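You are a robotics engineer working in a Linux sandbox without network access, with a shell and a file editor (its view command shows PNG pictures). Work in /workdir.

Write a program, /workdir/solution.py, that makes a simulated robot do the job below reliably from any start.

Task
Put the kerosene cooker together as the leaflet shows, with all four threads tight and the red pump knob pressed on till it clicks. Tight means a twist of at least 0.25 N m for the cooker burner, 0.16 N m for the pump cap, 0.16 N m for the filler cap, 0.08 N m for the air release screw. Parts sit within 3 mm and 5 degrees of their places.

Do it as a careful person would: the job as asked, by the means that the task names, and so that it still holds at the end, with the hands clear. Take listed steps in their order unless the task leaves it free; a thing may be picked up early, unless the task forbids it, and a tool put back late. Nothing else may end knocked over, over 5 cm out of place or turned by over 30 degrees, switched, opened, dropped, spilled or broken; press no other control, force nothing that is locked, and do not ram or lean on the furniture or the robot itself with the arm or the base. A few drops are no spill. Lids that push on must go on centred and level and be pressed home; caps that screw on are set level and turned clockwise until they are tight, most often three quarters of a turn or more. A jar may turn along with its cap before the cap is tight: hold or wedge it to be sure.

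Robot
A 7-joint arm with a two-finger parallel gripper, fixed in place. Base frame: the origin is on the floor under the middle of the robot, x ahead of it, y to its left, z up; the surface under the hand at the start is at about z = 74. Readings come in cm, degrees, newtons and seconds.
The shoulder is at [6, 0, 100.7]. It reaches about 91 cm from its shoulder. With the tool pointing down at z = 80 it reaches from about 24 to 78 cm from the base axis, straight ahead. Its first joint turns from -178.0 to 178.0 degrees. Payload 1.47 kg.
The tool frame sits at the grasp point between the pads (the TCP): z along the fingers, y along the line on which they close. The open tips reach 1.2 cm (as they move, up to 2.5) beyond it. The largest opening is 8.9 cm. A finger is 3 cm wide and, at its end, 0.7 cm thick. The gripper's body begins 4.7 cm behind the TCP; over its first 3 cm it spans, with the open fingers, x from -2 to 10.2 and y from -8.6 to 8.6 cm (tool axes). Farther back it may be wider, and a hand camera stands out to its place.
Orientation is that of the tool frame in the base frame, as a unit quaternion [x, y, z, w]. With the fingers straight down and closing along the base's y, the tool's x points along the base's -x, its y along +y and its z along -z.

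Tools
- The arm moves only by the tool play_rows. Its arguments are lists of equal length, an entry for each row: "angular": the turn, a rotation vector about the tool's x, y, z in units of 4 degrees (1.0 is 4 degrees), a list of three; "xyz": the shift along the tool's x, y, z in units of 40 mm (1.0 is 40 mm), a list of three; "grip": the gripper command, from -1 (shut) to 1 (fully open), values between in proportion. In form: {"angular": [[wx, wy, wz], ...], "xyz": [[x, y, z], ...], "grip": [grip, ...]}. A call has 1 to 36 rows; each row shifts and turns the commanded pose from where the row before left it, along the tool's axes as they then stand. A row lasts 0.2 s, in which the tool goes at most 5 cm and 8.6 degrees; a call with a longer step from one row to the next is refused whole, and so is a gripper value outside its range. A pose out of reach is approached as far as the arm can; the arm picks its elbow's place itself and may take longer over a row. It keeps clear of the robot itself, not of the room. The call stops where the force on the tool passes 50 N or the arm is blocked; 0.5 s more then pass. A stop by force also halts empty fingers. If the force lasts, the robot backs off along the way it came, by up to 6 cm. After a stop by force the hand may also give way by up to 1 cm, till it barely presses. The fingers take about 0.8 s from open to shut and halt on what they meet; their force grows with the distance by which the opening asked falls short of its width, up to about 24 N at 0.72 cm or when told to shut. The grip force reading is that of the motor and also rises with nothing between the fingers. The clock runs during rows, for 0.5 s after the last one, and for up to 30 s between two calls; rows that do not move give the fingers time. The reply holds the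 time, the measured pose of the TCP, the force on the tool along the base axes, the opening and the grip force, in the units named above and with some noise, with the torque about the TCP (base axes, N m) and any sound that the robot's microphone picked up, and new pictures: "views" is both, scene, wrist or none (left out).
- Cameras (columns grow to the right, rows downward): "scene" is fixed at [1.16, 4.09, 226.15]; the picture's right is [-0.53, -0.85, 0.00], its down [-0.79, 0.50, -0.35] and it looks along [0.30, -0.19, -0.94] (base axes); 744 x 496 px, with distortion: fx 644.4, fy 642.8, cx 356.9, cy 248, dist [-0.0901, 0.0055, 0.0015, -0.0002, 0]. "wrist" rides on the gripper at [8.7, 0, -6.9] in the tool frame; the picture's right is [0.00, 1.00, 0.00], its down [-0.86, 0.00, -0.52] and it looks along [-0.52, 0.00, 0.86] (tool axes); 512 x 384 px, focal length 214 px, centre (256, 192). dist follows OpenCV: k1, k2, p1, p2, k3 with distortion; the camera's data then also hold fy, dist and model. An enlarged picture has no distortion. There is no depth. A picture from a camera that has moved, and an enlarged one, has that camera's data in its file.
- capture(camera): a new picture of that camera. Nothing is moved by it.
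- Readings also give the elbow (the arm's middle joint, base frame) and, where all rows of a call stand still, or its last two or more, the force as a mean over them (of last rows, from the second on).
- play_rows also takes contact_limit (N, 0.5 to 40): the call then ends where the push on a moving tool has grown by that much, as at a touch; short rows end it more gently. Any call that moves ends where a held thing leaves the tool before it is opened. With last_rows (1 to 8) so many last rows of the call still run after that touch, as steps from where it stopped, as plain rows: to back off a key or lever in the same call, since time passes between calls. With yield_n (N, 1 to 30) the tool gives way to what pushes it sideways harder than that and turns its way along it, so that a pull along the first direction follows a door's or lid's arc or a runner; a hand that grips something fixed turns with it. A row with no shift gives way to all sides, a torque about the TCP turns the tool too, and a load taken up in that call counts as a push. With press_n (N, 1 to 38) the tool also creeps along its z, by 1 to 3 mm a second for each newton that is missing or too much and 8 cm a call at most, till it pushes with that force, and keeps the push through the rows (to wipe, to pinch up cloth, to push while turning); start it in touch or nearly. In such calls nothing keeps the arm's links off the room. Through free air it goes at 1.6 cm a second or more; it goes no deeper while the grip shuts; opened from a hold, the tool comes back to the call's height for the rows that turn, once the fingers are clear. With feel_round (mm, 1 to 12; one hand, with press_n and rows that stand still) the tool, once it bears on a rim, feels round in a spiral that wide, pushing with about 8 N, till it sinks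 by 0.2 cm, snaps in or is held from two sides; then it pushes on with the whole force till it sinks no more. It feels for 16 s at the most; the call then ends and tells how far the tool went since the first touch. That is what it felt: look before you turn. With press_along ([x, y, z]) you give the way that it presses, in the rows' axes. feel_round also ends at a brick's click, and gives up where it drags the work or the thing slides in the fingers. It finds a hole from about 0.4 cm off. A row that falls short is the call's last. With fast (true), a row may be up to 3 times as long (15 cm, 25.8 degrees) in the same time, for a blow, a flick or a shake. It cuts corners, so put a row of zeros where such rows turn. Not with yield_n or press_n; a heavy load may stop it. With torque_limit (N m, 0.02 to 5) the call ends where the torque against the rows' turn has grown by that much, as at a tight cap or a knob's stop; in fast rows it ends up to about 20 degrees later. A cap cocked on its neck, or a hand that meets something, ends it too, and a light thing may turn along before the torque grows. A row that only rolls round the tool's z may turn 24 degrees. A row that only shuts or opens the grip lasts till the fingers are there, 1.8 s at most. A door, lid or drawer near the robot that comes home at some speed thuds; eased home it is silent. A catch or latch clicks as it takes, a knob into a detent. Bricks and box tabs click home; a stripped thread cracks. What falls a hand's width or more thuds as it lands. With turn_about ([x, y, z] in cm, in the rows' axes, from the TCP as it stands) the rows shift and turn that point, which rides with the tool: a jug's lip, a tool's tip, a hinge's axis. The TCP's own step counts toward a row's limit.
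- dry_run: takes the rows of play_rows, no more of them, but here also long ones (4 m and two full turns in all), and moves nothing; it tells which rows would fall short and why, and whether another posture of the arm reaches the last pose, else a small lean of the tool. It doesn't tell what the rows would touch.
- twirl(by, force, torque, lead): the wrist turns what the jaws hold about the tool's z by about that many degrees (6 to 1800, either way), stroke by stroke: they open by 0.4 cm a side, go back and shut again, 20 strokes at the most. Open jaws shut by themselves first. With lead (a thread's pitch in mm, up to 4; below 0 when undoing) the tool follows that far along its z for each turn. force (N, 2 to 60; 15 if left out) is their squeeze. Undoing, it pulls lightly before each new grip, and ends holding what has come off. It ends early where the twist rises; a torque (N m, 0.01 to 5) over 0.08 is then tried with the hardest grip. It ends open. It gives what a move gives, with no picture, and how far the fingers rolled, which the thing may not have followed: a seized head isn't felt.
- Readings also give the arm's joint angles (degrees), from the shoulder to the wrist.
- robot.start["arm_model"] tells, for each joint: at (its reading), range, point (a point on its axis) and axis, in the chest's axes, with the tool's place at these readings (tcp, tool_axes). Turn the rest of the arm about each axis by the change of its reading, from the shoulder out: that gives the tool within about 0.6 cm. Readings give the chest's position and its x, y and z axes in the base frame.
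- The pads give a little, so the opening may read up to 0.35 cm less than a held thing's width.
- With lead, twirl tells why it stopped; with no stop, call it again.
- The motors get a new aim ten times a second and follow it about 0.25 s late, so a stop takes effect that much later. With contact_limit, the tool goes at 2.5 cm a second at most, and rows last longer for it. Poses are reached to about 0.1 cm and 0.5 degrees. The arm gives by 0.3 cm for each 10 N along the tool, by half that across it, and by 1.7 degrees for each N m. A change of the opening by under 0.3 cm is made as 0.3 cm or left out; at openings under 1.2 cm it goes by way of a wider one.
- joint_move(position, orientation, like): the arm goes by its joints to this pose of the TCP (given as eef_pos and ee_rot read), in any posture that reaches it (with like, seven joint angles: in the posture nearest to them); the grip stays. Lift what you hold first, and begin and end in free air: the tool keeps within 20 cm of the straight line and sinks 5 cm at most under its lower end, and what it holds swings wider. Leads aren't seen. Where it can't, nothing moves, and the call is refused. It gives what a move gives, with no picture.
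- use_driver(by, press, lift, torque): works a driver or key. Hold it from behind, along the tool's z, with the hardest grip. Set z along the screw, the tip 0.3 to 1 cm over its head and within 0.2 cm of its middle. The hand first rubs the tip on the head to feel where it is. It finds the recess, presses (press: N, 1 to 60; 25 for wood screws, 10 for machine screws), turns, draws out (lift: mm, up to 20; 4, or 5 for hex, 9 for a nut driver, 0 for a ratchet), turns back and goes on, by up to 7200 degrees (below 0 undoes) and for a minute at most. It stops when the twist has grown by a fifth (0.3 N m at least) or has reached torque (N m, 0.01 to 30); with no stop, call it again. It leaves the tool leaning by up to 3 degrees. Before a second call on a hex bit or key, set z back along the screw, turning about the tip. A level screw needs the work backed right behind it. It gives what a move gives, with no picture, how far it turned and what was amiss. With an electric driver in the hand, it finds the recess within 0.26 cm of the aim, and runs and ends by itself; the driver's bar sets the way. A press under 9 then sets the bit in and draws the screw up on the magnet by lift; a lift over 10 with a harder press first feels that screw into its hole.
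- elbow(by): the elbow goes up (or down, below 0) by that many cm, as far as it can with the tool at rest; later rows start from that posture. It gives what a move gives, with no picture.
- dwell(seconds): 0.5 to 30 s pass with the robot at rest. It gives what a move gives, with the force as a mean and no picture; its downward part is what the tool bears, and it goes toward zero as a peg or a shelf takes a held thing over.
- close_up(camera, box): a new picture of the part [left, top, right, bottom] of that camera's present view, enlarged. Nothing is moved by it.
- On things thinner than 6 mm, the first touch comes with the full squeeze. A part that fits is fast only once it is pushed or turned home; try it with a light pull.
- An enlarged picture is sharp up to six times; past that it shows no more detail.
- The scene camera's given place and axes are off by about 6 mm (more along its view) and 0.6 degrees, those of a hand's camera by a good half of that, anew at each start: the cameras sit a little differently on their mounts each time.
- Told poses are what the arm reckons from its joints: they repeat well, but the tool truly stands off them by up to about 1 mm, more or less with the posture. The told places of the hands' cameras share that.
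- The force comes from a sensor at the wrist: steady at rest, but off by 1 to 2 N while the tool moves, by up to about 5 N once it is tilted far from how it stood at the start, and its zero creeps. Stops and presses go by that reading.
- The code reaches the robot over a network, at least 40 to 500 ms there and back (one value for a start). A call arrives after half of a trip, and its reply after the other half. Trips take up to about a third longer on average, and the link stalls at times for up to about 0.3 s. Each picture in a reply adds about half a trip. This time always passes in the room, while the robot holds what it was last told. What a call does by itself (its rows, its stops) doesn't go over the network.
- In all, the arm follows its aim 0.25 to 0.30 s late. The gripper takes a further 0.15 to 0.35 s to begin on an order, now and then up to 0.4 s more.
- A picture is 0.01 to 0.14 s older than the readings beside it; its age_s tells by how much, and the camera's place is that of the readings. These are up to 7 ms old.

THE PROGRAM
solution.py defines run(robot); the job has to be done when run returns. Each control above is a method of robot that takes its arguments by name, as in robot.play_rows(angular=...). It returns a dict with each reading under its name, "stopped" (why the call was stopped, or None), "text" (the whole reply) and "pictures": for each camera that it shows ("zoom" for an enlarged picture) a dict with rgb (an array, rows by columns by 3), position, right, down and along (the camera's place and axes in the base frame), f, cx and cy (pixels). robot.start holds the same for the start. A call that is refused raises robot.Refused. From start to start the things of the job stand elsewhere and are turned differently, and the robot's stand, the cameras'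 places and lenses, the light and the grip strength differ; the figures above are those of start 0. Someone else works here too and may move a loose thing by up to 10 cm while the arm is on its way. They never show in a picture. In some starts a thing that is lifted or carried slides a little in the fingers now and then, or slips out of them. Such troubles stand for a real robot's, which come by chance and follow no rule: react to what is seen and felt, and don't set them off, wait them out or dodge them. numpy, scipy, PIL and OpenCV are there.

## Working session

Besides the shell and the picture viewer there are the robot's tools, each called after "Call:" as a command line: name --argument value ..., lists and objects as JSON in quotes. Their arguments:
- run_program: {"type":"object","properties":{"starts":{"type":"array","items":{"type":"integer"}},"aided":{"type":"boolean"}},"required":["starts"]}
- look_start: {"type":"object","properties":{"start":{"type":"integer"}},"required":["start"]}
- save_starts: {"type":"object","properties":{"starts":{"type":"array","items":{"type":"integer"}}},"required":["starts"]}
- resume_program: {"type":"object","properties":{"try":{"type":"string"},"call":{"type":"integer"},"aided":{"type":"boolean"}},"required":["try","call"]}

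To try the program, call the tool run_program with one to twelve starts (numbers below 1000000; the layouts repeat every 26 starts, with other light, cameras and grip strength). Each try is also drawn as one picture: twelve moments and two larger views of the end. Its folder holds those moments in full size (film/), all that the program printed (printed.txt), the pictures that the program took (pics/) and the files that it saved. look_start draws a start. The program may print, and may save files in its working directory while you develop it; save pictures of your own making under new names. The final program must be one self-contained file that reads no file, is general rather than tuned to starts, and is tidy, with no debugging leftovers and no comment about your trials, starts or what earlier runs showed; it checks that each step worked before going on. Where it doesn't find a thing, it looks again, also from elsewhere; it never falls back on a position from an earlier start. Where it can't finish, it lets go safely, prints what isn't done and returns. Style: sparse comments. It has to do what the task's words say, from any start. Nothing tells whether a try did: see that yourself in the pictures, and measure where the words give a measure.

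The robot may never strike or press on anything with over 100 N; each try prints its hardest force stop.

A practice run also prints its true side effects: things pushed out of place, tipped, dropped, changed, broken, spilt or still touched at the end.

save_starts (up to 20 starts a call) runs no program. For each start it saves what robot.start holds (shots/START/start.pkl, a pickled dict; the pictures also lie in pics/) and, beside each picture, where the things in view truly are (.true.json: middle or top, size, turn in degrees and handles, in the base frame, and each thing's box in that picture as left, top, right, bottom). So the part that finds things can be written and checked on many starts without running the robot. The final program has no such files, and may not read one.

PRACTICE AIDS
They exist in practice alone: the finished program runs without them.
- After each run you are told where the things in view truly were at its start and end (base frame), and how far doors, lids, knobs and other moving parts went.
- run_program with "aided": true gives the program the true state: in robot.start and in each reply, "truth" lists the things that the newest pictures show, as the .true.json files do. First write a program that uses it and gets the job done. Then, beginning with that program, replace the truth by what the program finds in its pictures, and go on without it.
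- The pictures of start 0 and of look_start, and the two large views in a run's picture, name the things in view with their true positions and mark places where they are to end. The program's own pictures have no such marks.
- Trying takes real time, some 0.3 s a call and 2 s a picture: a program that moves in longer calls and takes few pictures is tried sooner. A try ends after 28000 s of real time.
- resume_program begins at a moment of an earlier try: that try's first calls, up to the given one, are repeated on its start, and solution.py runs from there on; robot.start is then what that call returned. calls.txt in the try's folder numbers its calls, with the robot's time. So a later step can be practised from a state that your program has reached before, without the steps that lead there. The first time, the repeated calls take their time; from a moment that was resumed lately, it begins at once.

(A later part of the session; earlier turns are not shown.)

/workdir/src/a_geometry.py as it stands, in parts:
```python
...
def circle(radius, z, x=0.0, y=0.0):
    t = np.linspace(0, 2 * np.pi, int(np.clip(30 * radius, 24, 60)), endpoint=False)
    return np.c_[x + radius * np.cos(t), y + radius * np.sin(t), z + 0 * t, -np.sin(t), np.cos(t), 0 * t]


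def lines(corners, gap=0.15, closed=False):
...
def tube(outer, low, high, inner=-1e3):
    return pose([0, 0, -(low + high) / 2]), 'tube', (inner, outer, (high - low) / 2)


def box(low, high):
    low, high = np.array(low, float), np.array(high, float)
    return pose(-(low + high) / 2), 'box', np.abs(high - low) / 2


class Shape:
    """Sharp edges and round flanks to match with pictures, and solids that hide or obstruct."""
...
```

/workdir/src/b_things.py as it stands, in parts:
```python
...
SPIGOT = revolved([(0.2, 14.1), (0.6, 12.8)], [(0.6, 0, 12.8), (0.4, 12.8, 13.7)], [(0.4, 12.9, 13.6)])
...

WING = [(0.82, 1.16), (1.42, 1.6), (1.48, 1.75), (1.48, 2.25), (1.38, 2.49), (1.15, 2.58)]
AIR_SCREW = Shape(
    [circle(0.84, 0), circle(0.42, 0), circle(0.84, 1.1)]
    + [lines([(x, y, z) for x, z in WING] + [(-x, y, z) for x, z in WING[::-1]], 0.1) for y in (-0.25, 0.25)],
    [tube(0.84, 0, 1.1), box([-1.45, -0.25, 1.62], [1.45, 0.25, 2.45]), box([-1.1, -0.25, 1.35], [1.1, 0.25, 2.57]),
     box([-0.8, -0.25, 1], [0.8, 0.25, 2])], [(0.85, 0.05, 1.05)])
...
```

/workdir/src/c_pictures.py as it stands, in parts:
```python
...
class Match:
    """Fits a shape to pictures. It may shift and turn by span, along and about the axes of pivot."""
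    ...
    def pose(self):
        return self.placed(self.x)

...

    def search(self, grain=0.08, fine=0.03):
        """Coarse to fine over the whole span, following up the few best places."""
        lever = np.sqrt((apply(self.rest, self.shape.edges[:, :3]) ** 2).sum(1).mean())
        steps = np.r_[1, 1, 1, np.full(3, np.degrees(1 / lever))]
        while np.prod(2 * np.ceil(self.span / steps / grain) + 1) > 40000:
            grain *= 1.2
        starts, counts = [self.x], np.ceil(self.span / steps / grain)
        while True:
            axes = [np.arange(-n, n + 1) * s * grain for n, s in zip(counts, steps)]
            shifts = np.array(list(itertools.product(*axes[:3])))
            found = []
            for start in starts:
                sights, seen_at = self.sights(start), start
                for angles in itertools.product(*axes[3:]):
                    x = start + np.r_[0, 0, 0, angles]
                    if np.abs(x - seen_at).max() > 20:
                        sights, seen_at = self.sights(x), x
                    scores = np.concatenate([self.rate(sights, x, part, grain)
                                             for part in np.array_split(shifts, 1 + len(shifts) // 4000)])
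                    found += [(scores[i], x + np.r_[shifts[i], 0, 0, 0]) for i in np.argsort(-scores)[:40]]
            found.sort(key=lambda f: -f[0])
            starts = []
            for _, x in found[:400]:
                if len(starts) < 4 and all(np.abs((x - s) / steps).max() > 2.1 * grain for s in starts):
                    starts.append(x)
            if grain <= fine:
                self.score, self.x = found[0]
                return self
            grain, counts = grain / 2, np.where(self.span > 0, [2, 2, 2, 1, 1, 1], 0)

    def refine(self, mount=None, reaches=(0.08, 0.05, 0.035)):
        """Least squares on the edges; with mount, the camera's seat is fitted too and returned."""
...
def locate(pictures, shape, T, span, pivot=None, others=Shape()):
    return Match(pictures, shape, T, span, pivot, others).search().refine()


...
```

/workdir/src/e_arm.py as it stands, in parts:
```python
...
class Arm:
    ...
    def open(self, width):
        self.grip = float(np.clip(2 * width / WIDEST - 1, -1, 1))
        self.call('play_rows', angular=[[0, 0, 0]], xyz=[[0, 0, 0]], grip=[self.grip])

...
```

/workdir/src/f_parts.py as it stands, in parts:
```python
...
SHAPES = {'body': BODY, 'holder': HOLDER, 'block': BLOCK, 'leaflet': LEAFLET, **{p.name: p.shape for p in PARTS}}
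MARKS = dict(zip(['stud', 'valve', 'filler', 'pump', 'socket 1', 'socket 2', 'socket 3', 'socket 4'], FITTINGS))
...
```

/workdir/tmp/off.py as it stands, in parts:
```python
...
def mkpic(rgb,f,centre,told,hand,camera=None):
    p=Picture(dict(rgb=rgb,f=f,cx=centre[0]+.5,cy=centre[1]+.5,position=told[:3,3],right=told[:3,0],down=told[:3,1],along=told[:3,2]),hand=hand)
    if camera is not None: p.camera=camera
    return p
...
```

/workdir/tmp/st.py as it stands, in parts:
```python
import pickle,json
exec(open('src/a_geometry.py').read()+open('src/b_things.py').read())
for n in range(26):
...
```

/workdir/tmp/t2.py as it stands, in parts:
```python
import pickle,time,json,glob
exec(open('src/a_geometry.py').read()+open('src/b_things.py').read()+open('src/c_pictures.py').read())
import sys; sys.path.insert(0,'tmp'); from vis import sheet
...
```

View /workdir/tmp/a.png

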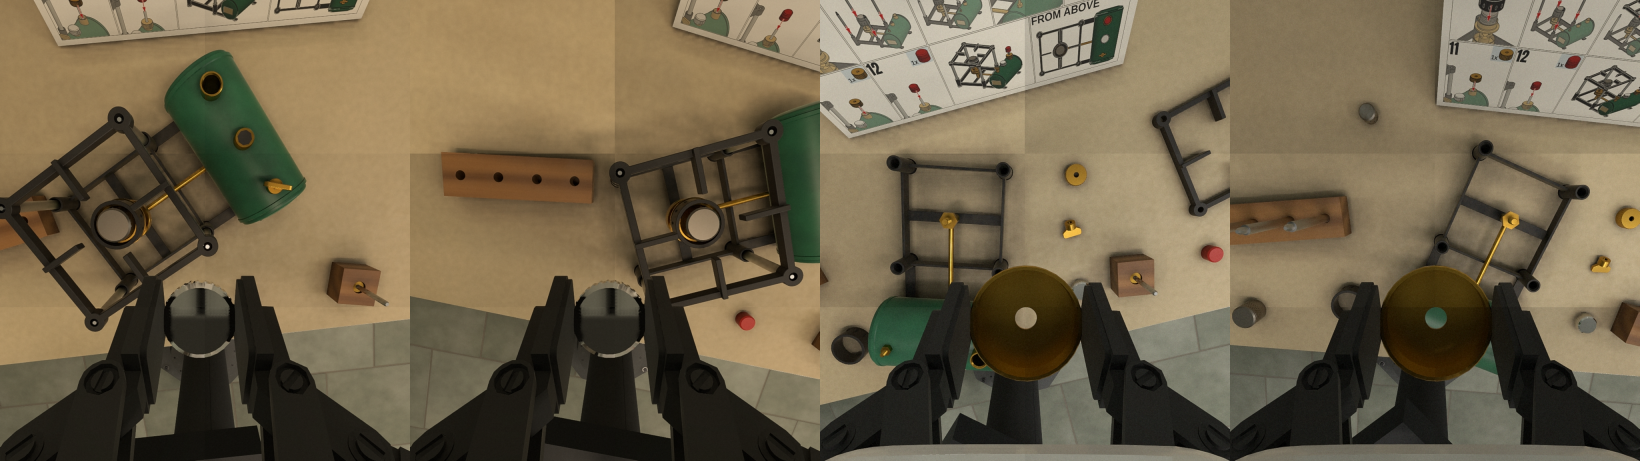

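```bash
cd /workdir
cat > tmp/refit.py <<'EOF'
exec(open('/workdir/tmp/off.py').read())
ALL={**SHAPES,**{a:b[0] for a,b in MARKS.items()},'spigot':SPIGOT}
def load(f):
    pics,name,T,span,pivot,others,res=pickle.load(open(f,'rb'))
    P=[mkpic(cv2.imdecode(b,1),fo,c,told,Shape(solids=h),cam) for b,fo,c,told,cam,h in pics]
    return P,name,T,span,pivot,Shape(solids=others),res
if __name__=='__main__':
  for f in sys.argv[1:]:
    P,name,T,span,pivot,others,res=load(f); t=time.time()
    m=locate(P,ALL[name],T,span,pivot,others)
    print(f[5:],name,round(m.score,2),np.round(m.x[m.span>0],2),'moved',np.round(m.pose[:3,3]-res[:3,3],2),round(time.time()-t,2))
EOF
python3 - <<'EOF'
def sub(f,a,b):
    s=open(f).read(); assert a in s,(f,a); open(f,'w').write(s.replace(a,b))
f='src/c_pictures.py'
sub(f,"def search(self, grain=0.08, fine=0.03):","def search(self, grain=0.04, fine=0.03):")
sub(f,"if len(starts) < 4 and","if len(starts) < 6 and")
f='src/b_things.py'
sub(f,"WING = [(0.82, 1.16), (1.42, 1.6), (1.48, 1.75), (1.48, 2.25), (1.38, 2.49), (1.15, 2.58)]","WING = [(0.85, 1.15), (1.45, 1.6), (1.5, 1.75), (1.5, 2.25), (1.4, 2.51), (1.15, 2.6)]")
sub(f,"[circle(0.84, 0), circle(0.42, 0), circle(0.84, 1.1)]","[circle(0.85, 0), circle(0.42, 0), circle(0.85, 1.1)]")
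sub(f,"tube(0.84, 0, 1.1)","tube(0.85, 0, 1.1)")
EOF
python3 tmp/refit.py runs/018_start53/f0{21,22,79,82,93,95,99}.pkl runs/018_start53/f10{0,1,3,5,7}.pkl runs/014_start4/f0{39,40,53}.pkl
```

```text
018_start53/f021.pkl inner cap 0.63 [0.03 0.06] moved [-1.16 -0.42  0.  ] 0.27
018_start53/f022.pkl inner cap 0.63 [0.06 0.04] moved [-1.16 -0.28  0.  ] 0.29
018_start53/f079.pkl pan support 0.64 [0.07 0.06 0.07] moved [-0.  0.  0.] 1.64
018_start53/f082.pkl pan support 0.62 [-0.09 -0.06  0.1   0.03] moved [ 0.  0. -0.] 1.8
018_start53/f093.pkl air screw 0.61 [-0.3  -0.01  0.21 -0.58] moved [-0.02  0.06 -0.08] 0.75
018_start53/f095.pkl air screw 0.66 [-0.2  -0.01  0.22 -0.75] moved [-0.06 -0.04 -0.1 ] 0.79
018_start53/f099.pkl air screw 0.65 [-0.11 -0.04  0.2  -2.54] moved [ 0.03  0.02 -0.09] 0.82
018_start53/f100.pkl air screw 0.6 [ 0.05  0.02 -2.16] moved [-0. -0.  0.] 0.49
018_start53/f101.pkl air screw 0.58 [ 0.03  0.04 -1.32] moved [0.02 0.02 0.  ] 0.4
018_start53/f103.pkl air screw 0.65 [-0.29 -0.02  0.31  1.72] moved [-0.08 -0.05 -0.11] 0.67
018_start53/f105.pkl air screw 0.63 [-0.28 -0.    0.32  1.73] moved [-0.08  0.03 -0.09] 0.67
018_start53/f107.pkl air screw 0.67 [-0.03 -0.1   0.44] moved [-0.   -0.01  0.  ] 0.49
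014_start4/f039.pkl plunger 0.67 [-0.01  0.06] moved [0.   0.02 0.  ] 0.3
014_start4/f040.pkl plunger 0.6 [-0.    0.03] moved [-0.32  0.25  0.  ] 0.28
014_start4/f053.pkl plunger 0.66 [ 0.08 -0.04] moved [ 0. -0.  0.] 0.28
```

```bash
cd /workdir; cat > tmp/t5.py <<'EOF'
__name__='x'; exec(open('/workdir/tmp/refit.py').read())
from scipy.optimize import minimize
def shape(p):
    r,h,w,z1,z2,t,c=p
    W=[(r,h+.05),(w-.05,z1),(w,z1+.15),(w,z2-c),(w-.3*c,z2-.3*c),(w-c,z2)]
    return Shape([circle(r,0),circle(.42,0),circle(r,h)]+[lines([(x,y,z) for x,z in W]+[(-x,y,z) for x,z in W[::-1]],.1) for y in(-t,t)],
      [tube(r,0,h),box([-w+.05,-t,z1],[w-.05,t,z2-.15]),box([-1.1,-t,1.35],[1.1,t,z2-.01]),box([-.8,-t,1],[.8,t,2])],[(r,.05,h-.05)])
fs=['runs/018_start53/f%03d.pkl'%i for i in(96,97,100,101,102,104,107)]+['runs/014_start4/f%03d.pkl'%i for i in(2,6,9,11)]
D=[load(f) for f in fs]
def score(p):
    S=shape(p); out=[]
    for P,name,T,span,pivot,others,res in D:
        m=Match(P,S,res,[.2,.2,0,0,0,5],None,others).refine(reaches=(.05,.035)); out.append(m.score)
    return np.mean(out)
p=np.array([.84,1.1,1.48,1.6,2.58,.25,.35]); best=score(p); print(best)
for rnd in range(2):
  for i in range(7):
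    for d in(-.02,.02):
        while True:
            q=p.copy(); q[i]+=d*(1+(i in(3,6))); s=score(q)
            if s>best+.0005: p,best=q,s
            else: break
  print(p,best)
EOF
timeout 500 python3 tmp/t5.py
```

```text
0.6473685378154245
[0.82 1.1  1.48 1.64 2.58 0.25 0.35] 0.6698071143205158
[0.82 1.1  1.48 1.64 2.58 0.25 0.35] 0.6698071143205158
```

```bash
cd /workdir && wc -l src/*.py tmp/devlib.py && cat build.sh && cat src/a_geometry.py src/b_things.py
```

```text
  201 src/a_geometry.py
   58 src/b_things.py
  212 src/c_pictures.py
  135 src/d_survey.py
  182 src/e_arm.py
   71 src/f_parts.py
  180 src/g_scene.py
  330 src/h_job.py
   66 tmp/devlib.py
 1435 total
#!/bin/sh
cd /workdir; cat src/[a-z]_*.py $1 > solution.py; python3 -m py_compile solution.py
"""Puts the kerosene cooker together in the order of its leaflet. Units: cm, degrees, N."""
import contextlib
import itertools
import re

import cv2
import numpy as np
from scipy import ndimage
from scipy.optimize import least_squares
from scipy.spatial.transform import Rotation

TABLE = 74.0
UP = np.array([0.0, 0.0, 1.0])


class Trouble(Exception):
    """A step did not work out."""


# ---------------------------------------------------------------- geometry

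def turn(axis, degrees):
    c, s = np.cos(np.radians(degrees)), np.sin(np.radians(degrees))
    i, j = {'x': (1, 2), 'y': (2, 0), 'z': (0, 1)}[axis]
    R = np.eye(3)
    R[i, i], R[i, j], R[j, i], R[j, j] = c, -s, s, c
    return R


def pose(position=(0, 0, 0), R=None):
    T = np.eye(4)
    T[:3, 3] = position
    if R is not None:
        T[:3, :3] = R
    return T


def twist(x):
    """The pose of a shift x[:3] and a rotation vector x[3:]."""
    return pose(x[:3], cv2.Rodrigues(np.radians(np.asarray(x[3:6], float)))[0])


def inverse(T):
    return pose(-T[:3, :3].T @ T[:3, 3], T[:3, :3].T)


def apply(T, points):
    return np.asarray(points, float) @ T[:3, :3].T + T[:3, 3]


def raised(T, height):
    return pose(height * UP) @ T


def standing(x, y, yaw=0.0):
    return pose([x, y, TABLE], turn('z', yaw))


def heading(vector):
    return np.degrees(np.arctan2(vector[1], vector[0]))


def wrap(degrees):
    return (degrees + 180) % 360 - 180


def unit(vector):
    return vector / np.maximum(np.linalg.norm(vector, axis=-1, keepdims=True), 1e-9)


def tilt(T):
    return np.degrees(np.arccos(np.clip(T[2, 2], -1, 1)))


def apart(A, B):
    return np.linalg.norm(A[:2, 3] - B[:2, 3])


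def hand_axes(yaw, lean=0.0):
    """Fingers down, the camera's side towards yaw and lifted by lean."""
    return turn('z', yaw) @ turn('x', 180) @ turn('y', lean)


def hand_angles(T):
    yaw = heading(T[:3, 1]) + 90
    z = turn('z', -yaw) @ T[:3, 2]
    return yaw, np.degrees(np.arctan2(z[0], -z[2]))


def circle(radius, z, x=0.0, y=0.0):
    t = np.linspace(0, 2 * np.pi, int(np.clip(30 * radius, 24, 60)), endpoint=False)
    return np.c_[x + radius * np.cos(t), y + radius * np.sin(t), z + 0 * t, -np.sin(t), np.cos(t), 0 * t]


def lines(corners, gap=0.15, closed=False):
    corners = np.array(corners, float)
    samples = []
    for a, b in zip(corners, np.roll(corners, -1, 0) if closed else corners[1:]):
        n = max(1, int(np.linalg.norm(b - a) / gap))
        samples += [np.r_[a + (b - a) * (i + 0.5) / n, unit(b - a)] for i in range(n)]
    return np.array(samples)


def polygon(radius, z, sides, first):
    return lines([turn('z', first + 360 * i / sides) @ [radius, 0, z] for i in range(sides)], closed=True)


def tube(outer, low, high, inner=-1e3):
    return pose([0, 0, -(low + high) / 2]), 'tube', (inner, outer, (high - low) / 2)


def box(low, high):
    low, high = np.array(low, float), np.array(high, float)
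    return pose(-(low + high) / 2), 'box', np.abs(high - low) / 2


class Shape:
    """Sharp edges and round flanks to match with pictures, and solids that hide or obstruct."""

    def __init__(self, edges=(), solids=(), flanks=()):
        self.edges = np.vstack([np.zeros((0, 6)), *edges])
        self.solids = list(solids)
        self.flanks = [f if len(f) == 4 else (np.eye(4), *f) for f in flanks]

    def __add__(self, other):
        return Shape([self.edges, other.edges], self.solids + other.solids, self.flanks + other.flanks)

    def at(self, T):
        edges = np.c_[apply(T, self.edges[:, :3]), self.edges[:, 3:] @ T[:3, :3].T]
        return Shape([edges], [(S @ inverse(T), kind, size) for S, kind, size in self.solids],
                     [(T @ F, *size) for F, *size in self.flanks])

    def distance(self, points):
        nearest = np.full(np.shape(points)[:-1], np.inf)
        for S, kind, size in self.solids:
            q = apply(S, points)
            if kind == 'box':
                d = np.abs(q) - size
            else:
                r = np.hypot(q[..., 0], q[..., 1])
                d = np.stack([np.maximum(size[0] - r, r - size[1]), np.abs(q[..., 2]) - size[2]], -1)
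            nearest = np.minimum(nearest, np.linalg.norm(np.maximum(d, 0), axis=-1) + np.minimum(d.max(-1), 0))
        return nearest

    def hides(self, points, eye, near_eye=False):
        """Whether it stands in the line of sight, close to the points or close to the eye."""
        steps = np.r_[0.12, 0.22, 0.35, np.arange(0.5, 3, 0.18), np.arange(3, 16, 0.45)][None]
        if near_eye:
            steps = np.maximum(steps, np.linalg.norm(eye - points, axis=1)[:, None] - 20 + steps)
        return (self.distance(points[:, None] + unit(eye - points)[:, None] * steps[..., None]) < -0.025).any(1)

    def outline(self, eye):
        """Points and tangents of the edges that face the eye."""
        edges = [self.edges]
        for F, radius, low, high in self.flanks:
            e = apply(inverse(F), eye)
            spread = np.degrees(np.arccos(min(1, radius / np.hypot(e[0], e[1]))))
            for side in (-spread, spread):
                R = turn('z', heading(e) + side)
                edges.append(lines(apply(F, [R @ [radius, 0, low], R @ [radius, 0, high]]),
                                   max(0.12, (high - low) / 25)))
        edges = np.vstack(edges)
        return edges[~self.hides(edges[:, :3], eye)]


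def revolved(circles, tubes, flanks=()):
    return Shape([circle(*c) for c in circles], [tube(*t) for t in tubes], flanks)


def fourfold(shape):
    return sum((shape.at(pose(R=turn('z', a))) for a in (90, 180, 270)), shape)


def finger_tip(opening):
    """How far the tips stand beyond the TCP: they swing on links 5.5 cm long."""
    return np.sqrt(5.5 ** 2 - (opening / 2 - 0.9) ** 2) - 3.0


def gripper(opening):
    tip, y = finger_tip(opening), opening / 2
    solids = [box([-2.2, -5.2, -16], [2.2, 5.2, -4.5])]
    for s in (-1, 1):
        solids += [box([-1.6, s * (y - 0.03), tip - 4], [1.6, s * (y + 1.0), tip + 0.1]),
                   box([-1.7, s * (y + 0.3), tip - 5], [1.7, s * (y + 1.8), tip - 2]),
                   box([-1.7, s * min(y, max(1.2, y - 1)), -9], [1.7, s * (y + 4.4), tip - 4.2])]
    return Shape(solids=solids)


def hand_balls(opening):
    """Balls (x, y, z, radius) that wrap the hand, in the tool's frame."""
    tip, y = finger_tip(opening), opening / 2
    balls = [(9.5, 0, -8.1, 2.3), (7, 0, -10.8, 1.2), (5, 0, -13, 1.5), (-3.9, 0, -10.2, 2), (-3.9, 0, -13, 2),
             (0, 0, -17, 4.3), (0, 0, -21, 4.8), (0, 0, -25, 5)]
    balls += [(0, b, z, r) for b in (-2.9, 0, 2.9) for z, r in ((-6.8, 2.3), (-10, 2.8), (-13.5, 3.4))]
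    for s in (-1, 1):
        balls += [(x, s * (y + r), tip - back, r) for x in (-1.15, -0.4, 0.4, 1.15)
                  for back, r in ((0.35, 0.37), (1.1, 0.42), (2, 0.5), (3, 0.6))]
        balls += [(x, s * (y + 0.9), tip - 4.5, 1.2) for x in (-0.6, 0.6)]
        balls += [(0, s * (y + 1.8), tip - 6.3, 1.6), (0, s * (3.6 + 0.8 * y), -7.3, 1.6)]
    return np.array(balls, float)


# ---------------------------------------------------------------- the things, each with its foot at the origin

CUP = revolved([(2.69, 1.4), (2.49, 1.4), (0.54, 0.28)], [(2.69, 0, 1.4, 2.49), (2.69, 0, 0.28, 0.54)],
               [(2.7, 0.2, 1.3)])
BURNER = revolved([(0.6, 5.68), (2.9, 4.3), (2.05, 5.8), (2.26, 5.8)],
                  [(2.3, 4.3, 5.8, 2.0), (2.9, 4.1, 4.3), (0.6, 4.3, 5.68), (1.1, 0, 4.1)])
INNER_CAP = revolved([(1.0, 2.5), (1.2, 2.3)], [(1.2, 0, 2.3), (1.0, 0, 2.5)], [(1.2, 0.2, 2.2)])
OUTER_CAP = revolved([(1.7, 3.17), (1.9, 2.97)], [(1.9, 0, 2.97), (1.7, 0, 3.17)], [(1.9, 0.2, 2.9)])
WIND_RING = revolved([(2.78, 2.6), (2.38, 2.6)], [(2.78, 0, 2.6, 2.38)], [(2.78, 0.2, 2.5)])
FILLER_CAP = revolved([(1.4, 1.6), (1.6, 1.4)], [(1.6, 0, 1.4), (1.4, 0, 1.6)])
PUMP_CAP = revolved([(0.41, 1.45), (1.56, 1.45)], [(1.56, 0, 1.45, 0.41)])
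KNOB = revolved([(1.1, 1.9), (1.3, 1.7), (1.3, 0.05)], [(1.3, 0, 1.7), (1.1, 0, 1.9)], [(1.3, 0.2, 1.6)])
LEG = revolved([(0.2, 14.1), (0.6, 12.8), (0.6, 0.15)], [(0.6, 0, 12.8), (0.4, 12.8, 13.7)],
               [(0.6, 0.5, 12.6), (0.4, 12.9, 13.6)])
SPIGOT = revolved([(0.2, 14.1), (0.6, 12.8)], [(0.6, 0, 12.8), (0.4, 12.8, 13.7)], [(0.4, 12.9, 13.6)])
PLUNGER = revolved([(0.22, 9.8), (0.85, 3.2)], [(0.85, 0, 3.2), (0.34, 3.2, 9.6)], [(0.34, 3.6, 9.5)])

PAN_SUPPORT = fourfold(Shape(
    [circle(0.46, 1.4, 7.5, 7.5), circle(1.08, 1.4, 7.5, 7.5)]
    + [lines([(x, s * 0.6, 1.4), (x, s * 6.2, 1.4)], 0.5) for x in (7.1, 7.9) for s in (-1, 1)]
    + [lines([(7.9, -0.25, 2), (3.4, -0.25, 2), (3.4, 0.25, 2), (7.9, 0.25, 2)], 0.4)],
    [box([7.1, -7.5, 0], [7.9, 7.5, 1.42]), box([3.4, -0.25, 0.6], [7.9, 0.25, 2])]
) + revolved([], [(1.08, 0, 1.4, 0.46)]).at(pose([7.5, 7.5, 0])))

WING = [(0.85, 1.15), (1.45, 1.6), (1.5, 1.75), (1.5, 2.25), (1.4, 2.51), (1.15, 2.6)]
AIR_SCREW = Shape(
    [circle(0.85, 0), circle(0.42, 0), circle(0.85, 1.1)]
    + [lines([(x, y, z) for x, z in WING] + [(-x, y, z) for x, z in WING[::-1]], 0.1) for y in (-0.25, 0.25)],
    [tube(0.85, 0, 1.1), box([-1.45, -0.25, 1.62], [1.45, 0.25, 2.45]), box([-1.1, -0.25, 1.35], [1.1, 0.25, 2.57]),
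     box([-0.8, -0.25, 1], [0.8, 0.25, 2])], [(0.85, 0.05, 1.05)])
SCREW_LYING = pose([0, 0, 0.72], turn('x', 112)) @ pose([0, 0, -1.3])

LEG_HOLES = (-8.0, -2.667, 2.667, 8.0)
HOLDER = Shape([lines([(-10.5, -3, 3.6), (10.5, -3, 3.6), (10.5, 3, 3.6), (-10.5, 3, 3.6)], 0.5, True)],
               [box([-10.5, -3, 0], [10.5, 3, 3.6])])
BLOCK = Shape([lines([(-2.8, -2.8, 4), (2.8, -2.8, 4), (2.8, 2.8, 4), (-2.8, 2.8, 4)], 0.3, True), circle(0.95, 4)],
              [box([-2.8, -2.8, 0], [2.8, 2.8, 3.75])])
LEAFLET = Shape([lines([(0, -21, 20), (0, -21, 0.3), (0, 21, 0.3), (0, 21, 20)], 0.8)],
                [box([0, -21, 0], [0.5, 21, 29.7])]).at(pose(R=turn('y', 30))) \
    + Shape(solids=[box([0, -21, 0], [18, 21, 1]), box([7, -21, 0], [16, 21, 12])])

# The body's origin is under the burner's stud; x runs to the tank, y to the pump's end of it.
SOCKETS = [(-7.5, -7.5), (-7.5, 7.5), (7.5, -7.5), (7.5, 7.5)]
VALVE, FILLER, PUMP = (17.2, -6.63), (17.2, -0.43), (17.2, 5.97)
STUD = Shape([circle(0.39, 6.87), polygon(1.3, 5.2, 6, 30)], [tube(0.45, 5.2, 6.8), tube(1.12, 0, 5.2)])
SOCKET = revolved([(1.05, 5.13), (0.82, 5.13)], [(1.05, 0, 5.13)])
VALVE_STUD = revolved([(0.2, 12.2)], [(0.25, 11, 12.15), (0.65, 10, 11)], [(0.25, 11.3, 12.1)])
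FILLER_NECK = revolved([(1.0, 12.1)], [(1.0, 10, 12.1)])
PUMP_NECK = revolved([(1.2, 12.2), (1.04, 12.2)], [(1.2, 10, 12.2, 1.04)])
FRAME = Shape(solids=[tube(5.1, -9.7, 9.7)]).at(pose([17.2, 0, 5.5], turn('x', 90))) \
    + fourfold(Shape(solids=[box([7.2, -7.5, 0], [7.8, 7.5, 2.6])])) \
    + Shape(solids=[box([0, -0.4, 2.5], [13, 0.4, 4]), box([-0.9, -7.5, 0], [0.9, 7.5, 1]),
                    box([7.5, -8, 0], [22, 8, 1])])
FITTINGS = [(STUD, (0, 0, 6)), (VALVE_STUD, (*VALVE, 12)), (FILLER_NECK, (*FILLER, 12)), (PUMP_NECK, (*PUMP, 12))] \
    + [(SOCKET, (*s, 5)) for s in SOCKETS]
BODY = sum((shape.at(pose([x, y, 0])) for shape, (x, y, _) in FITTINGS), FRAME)
```

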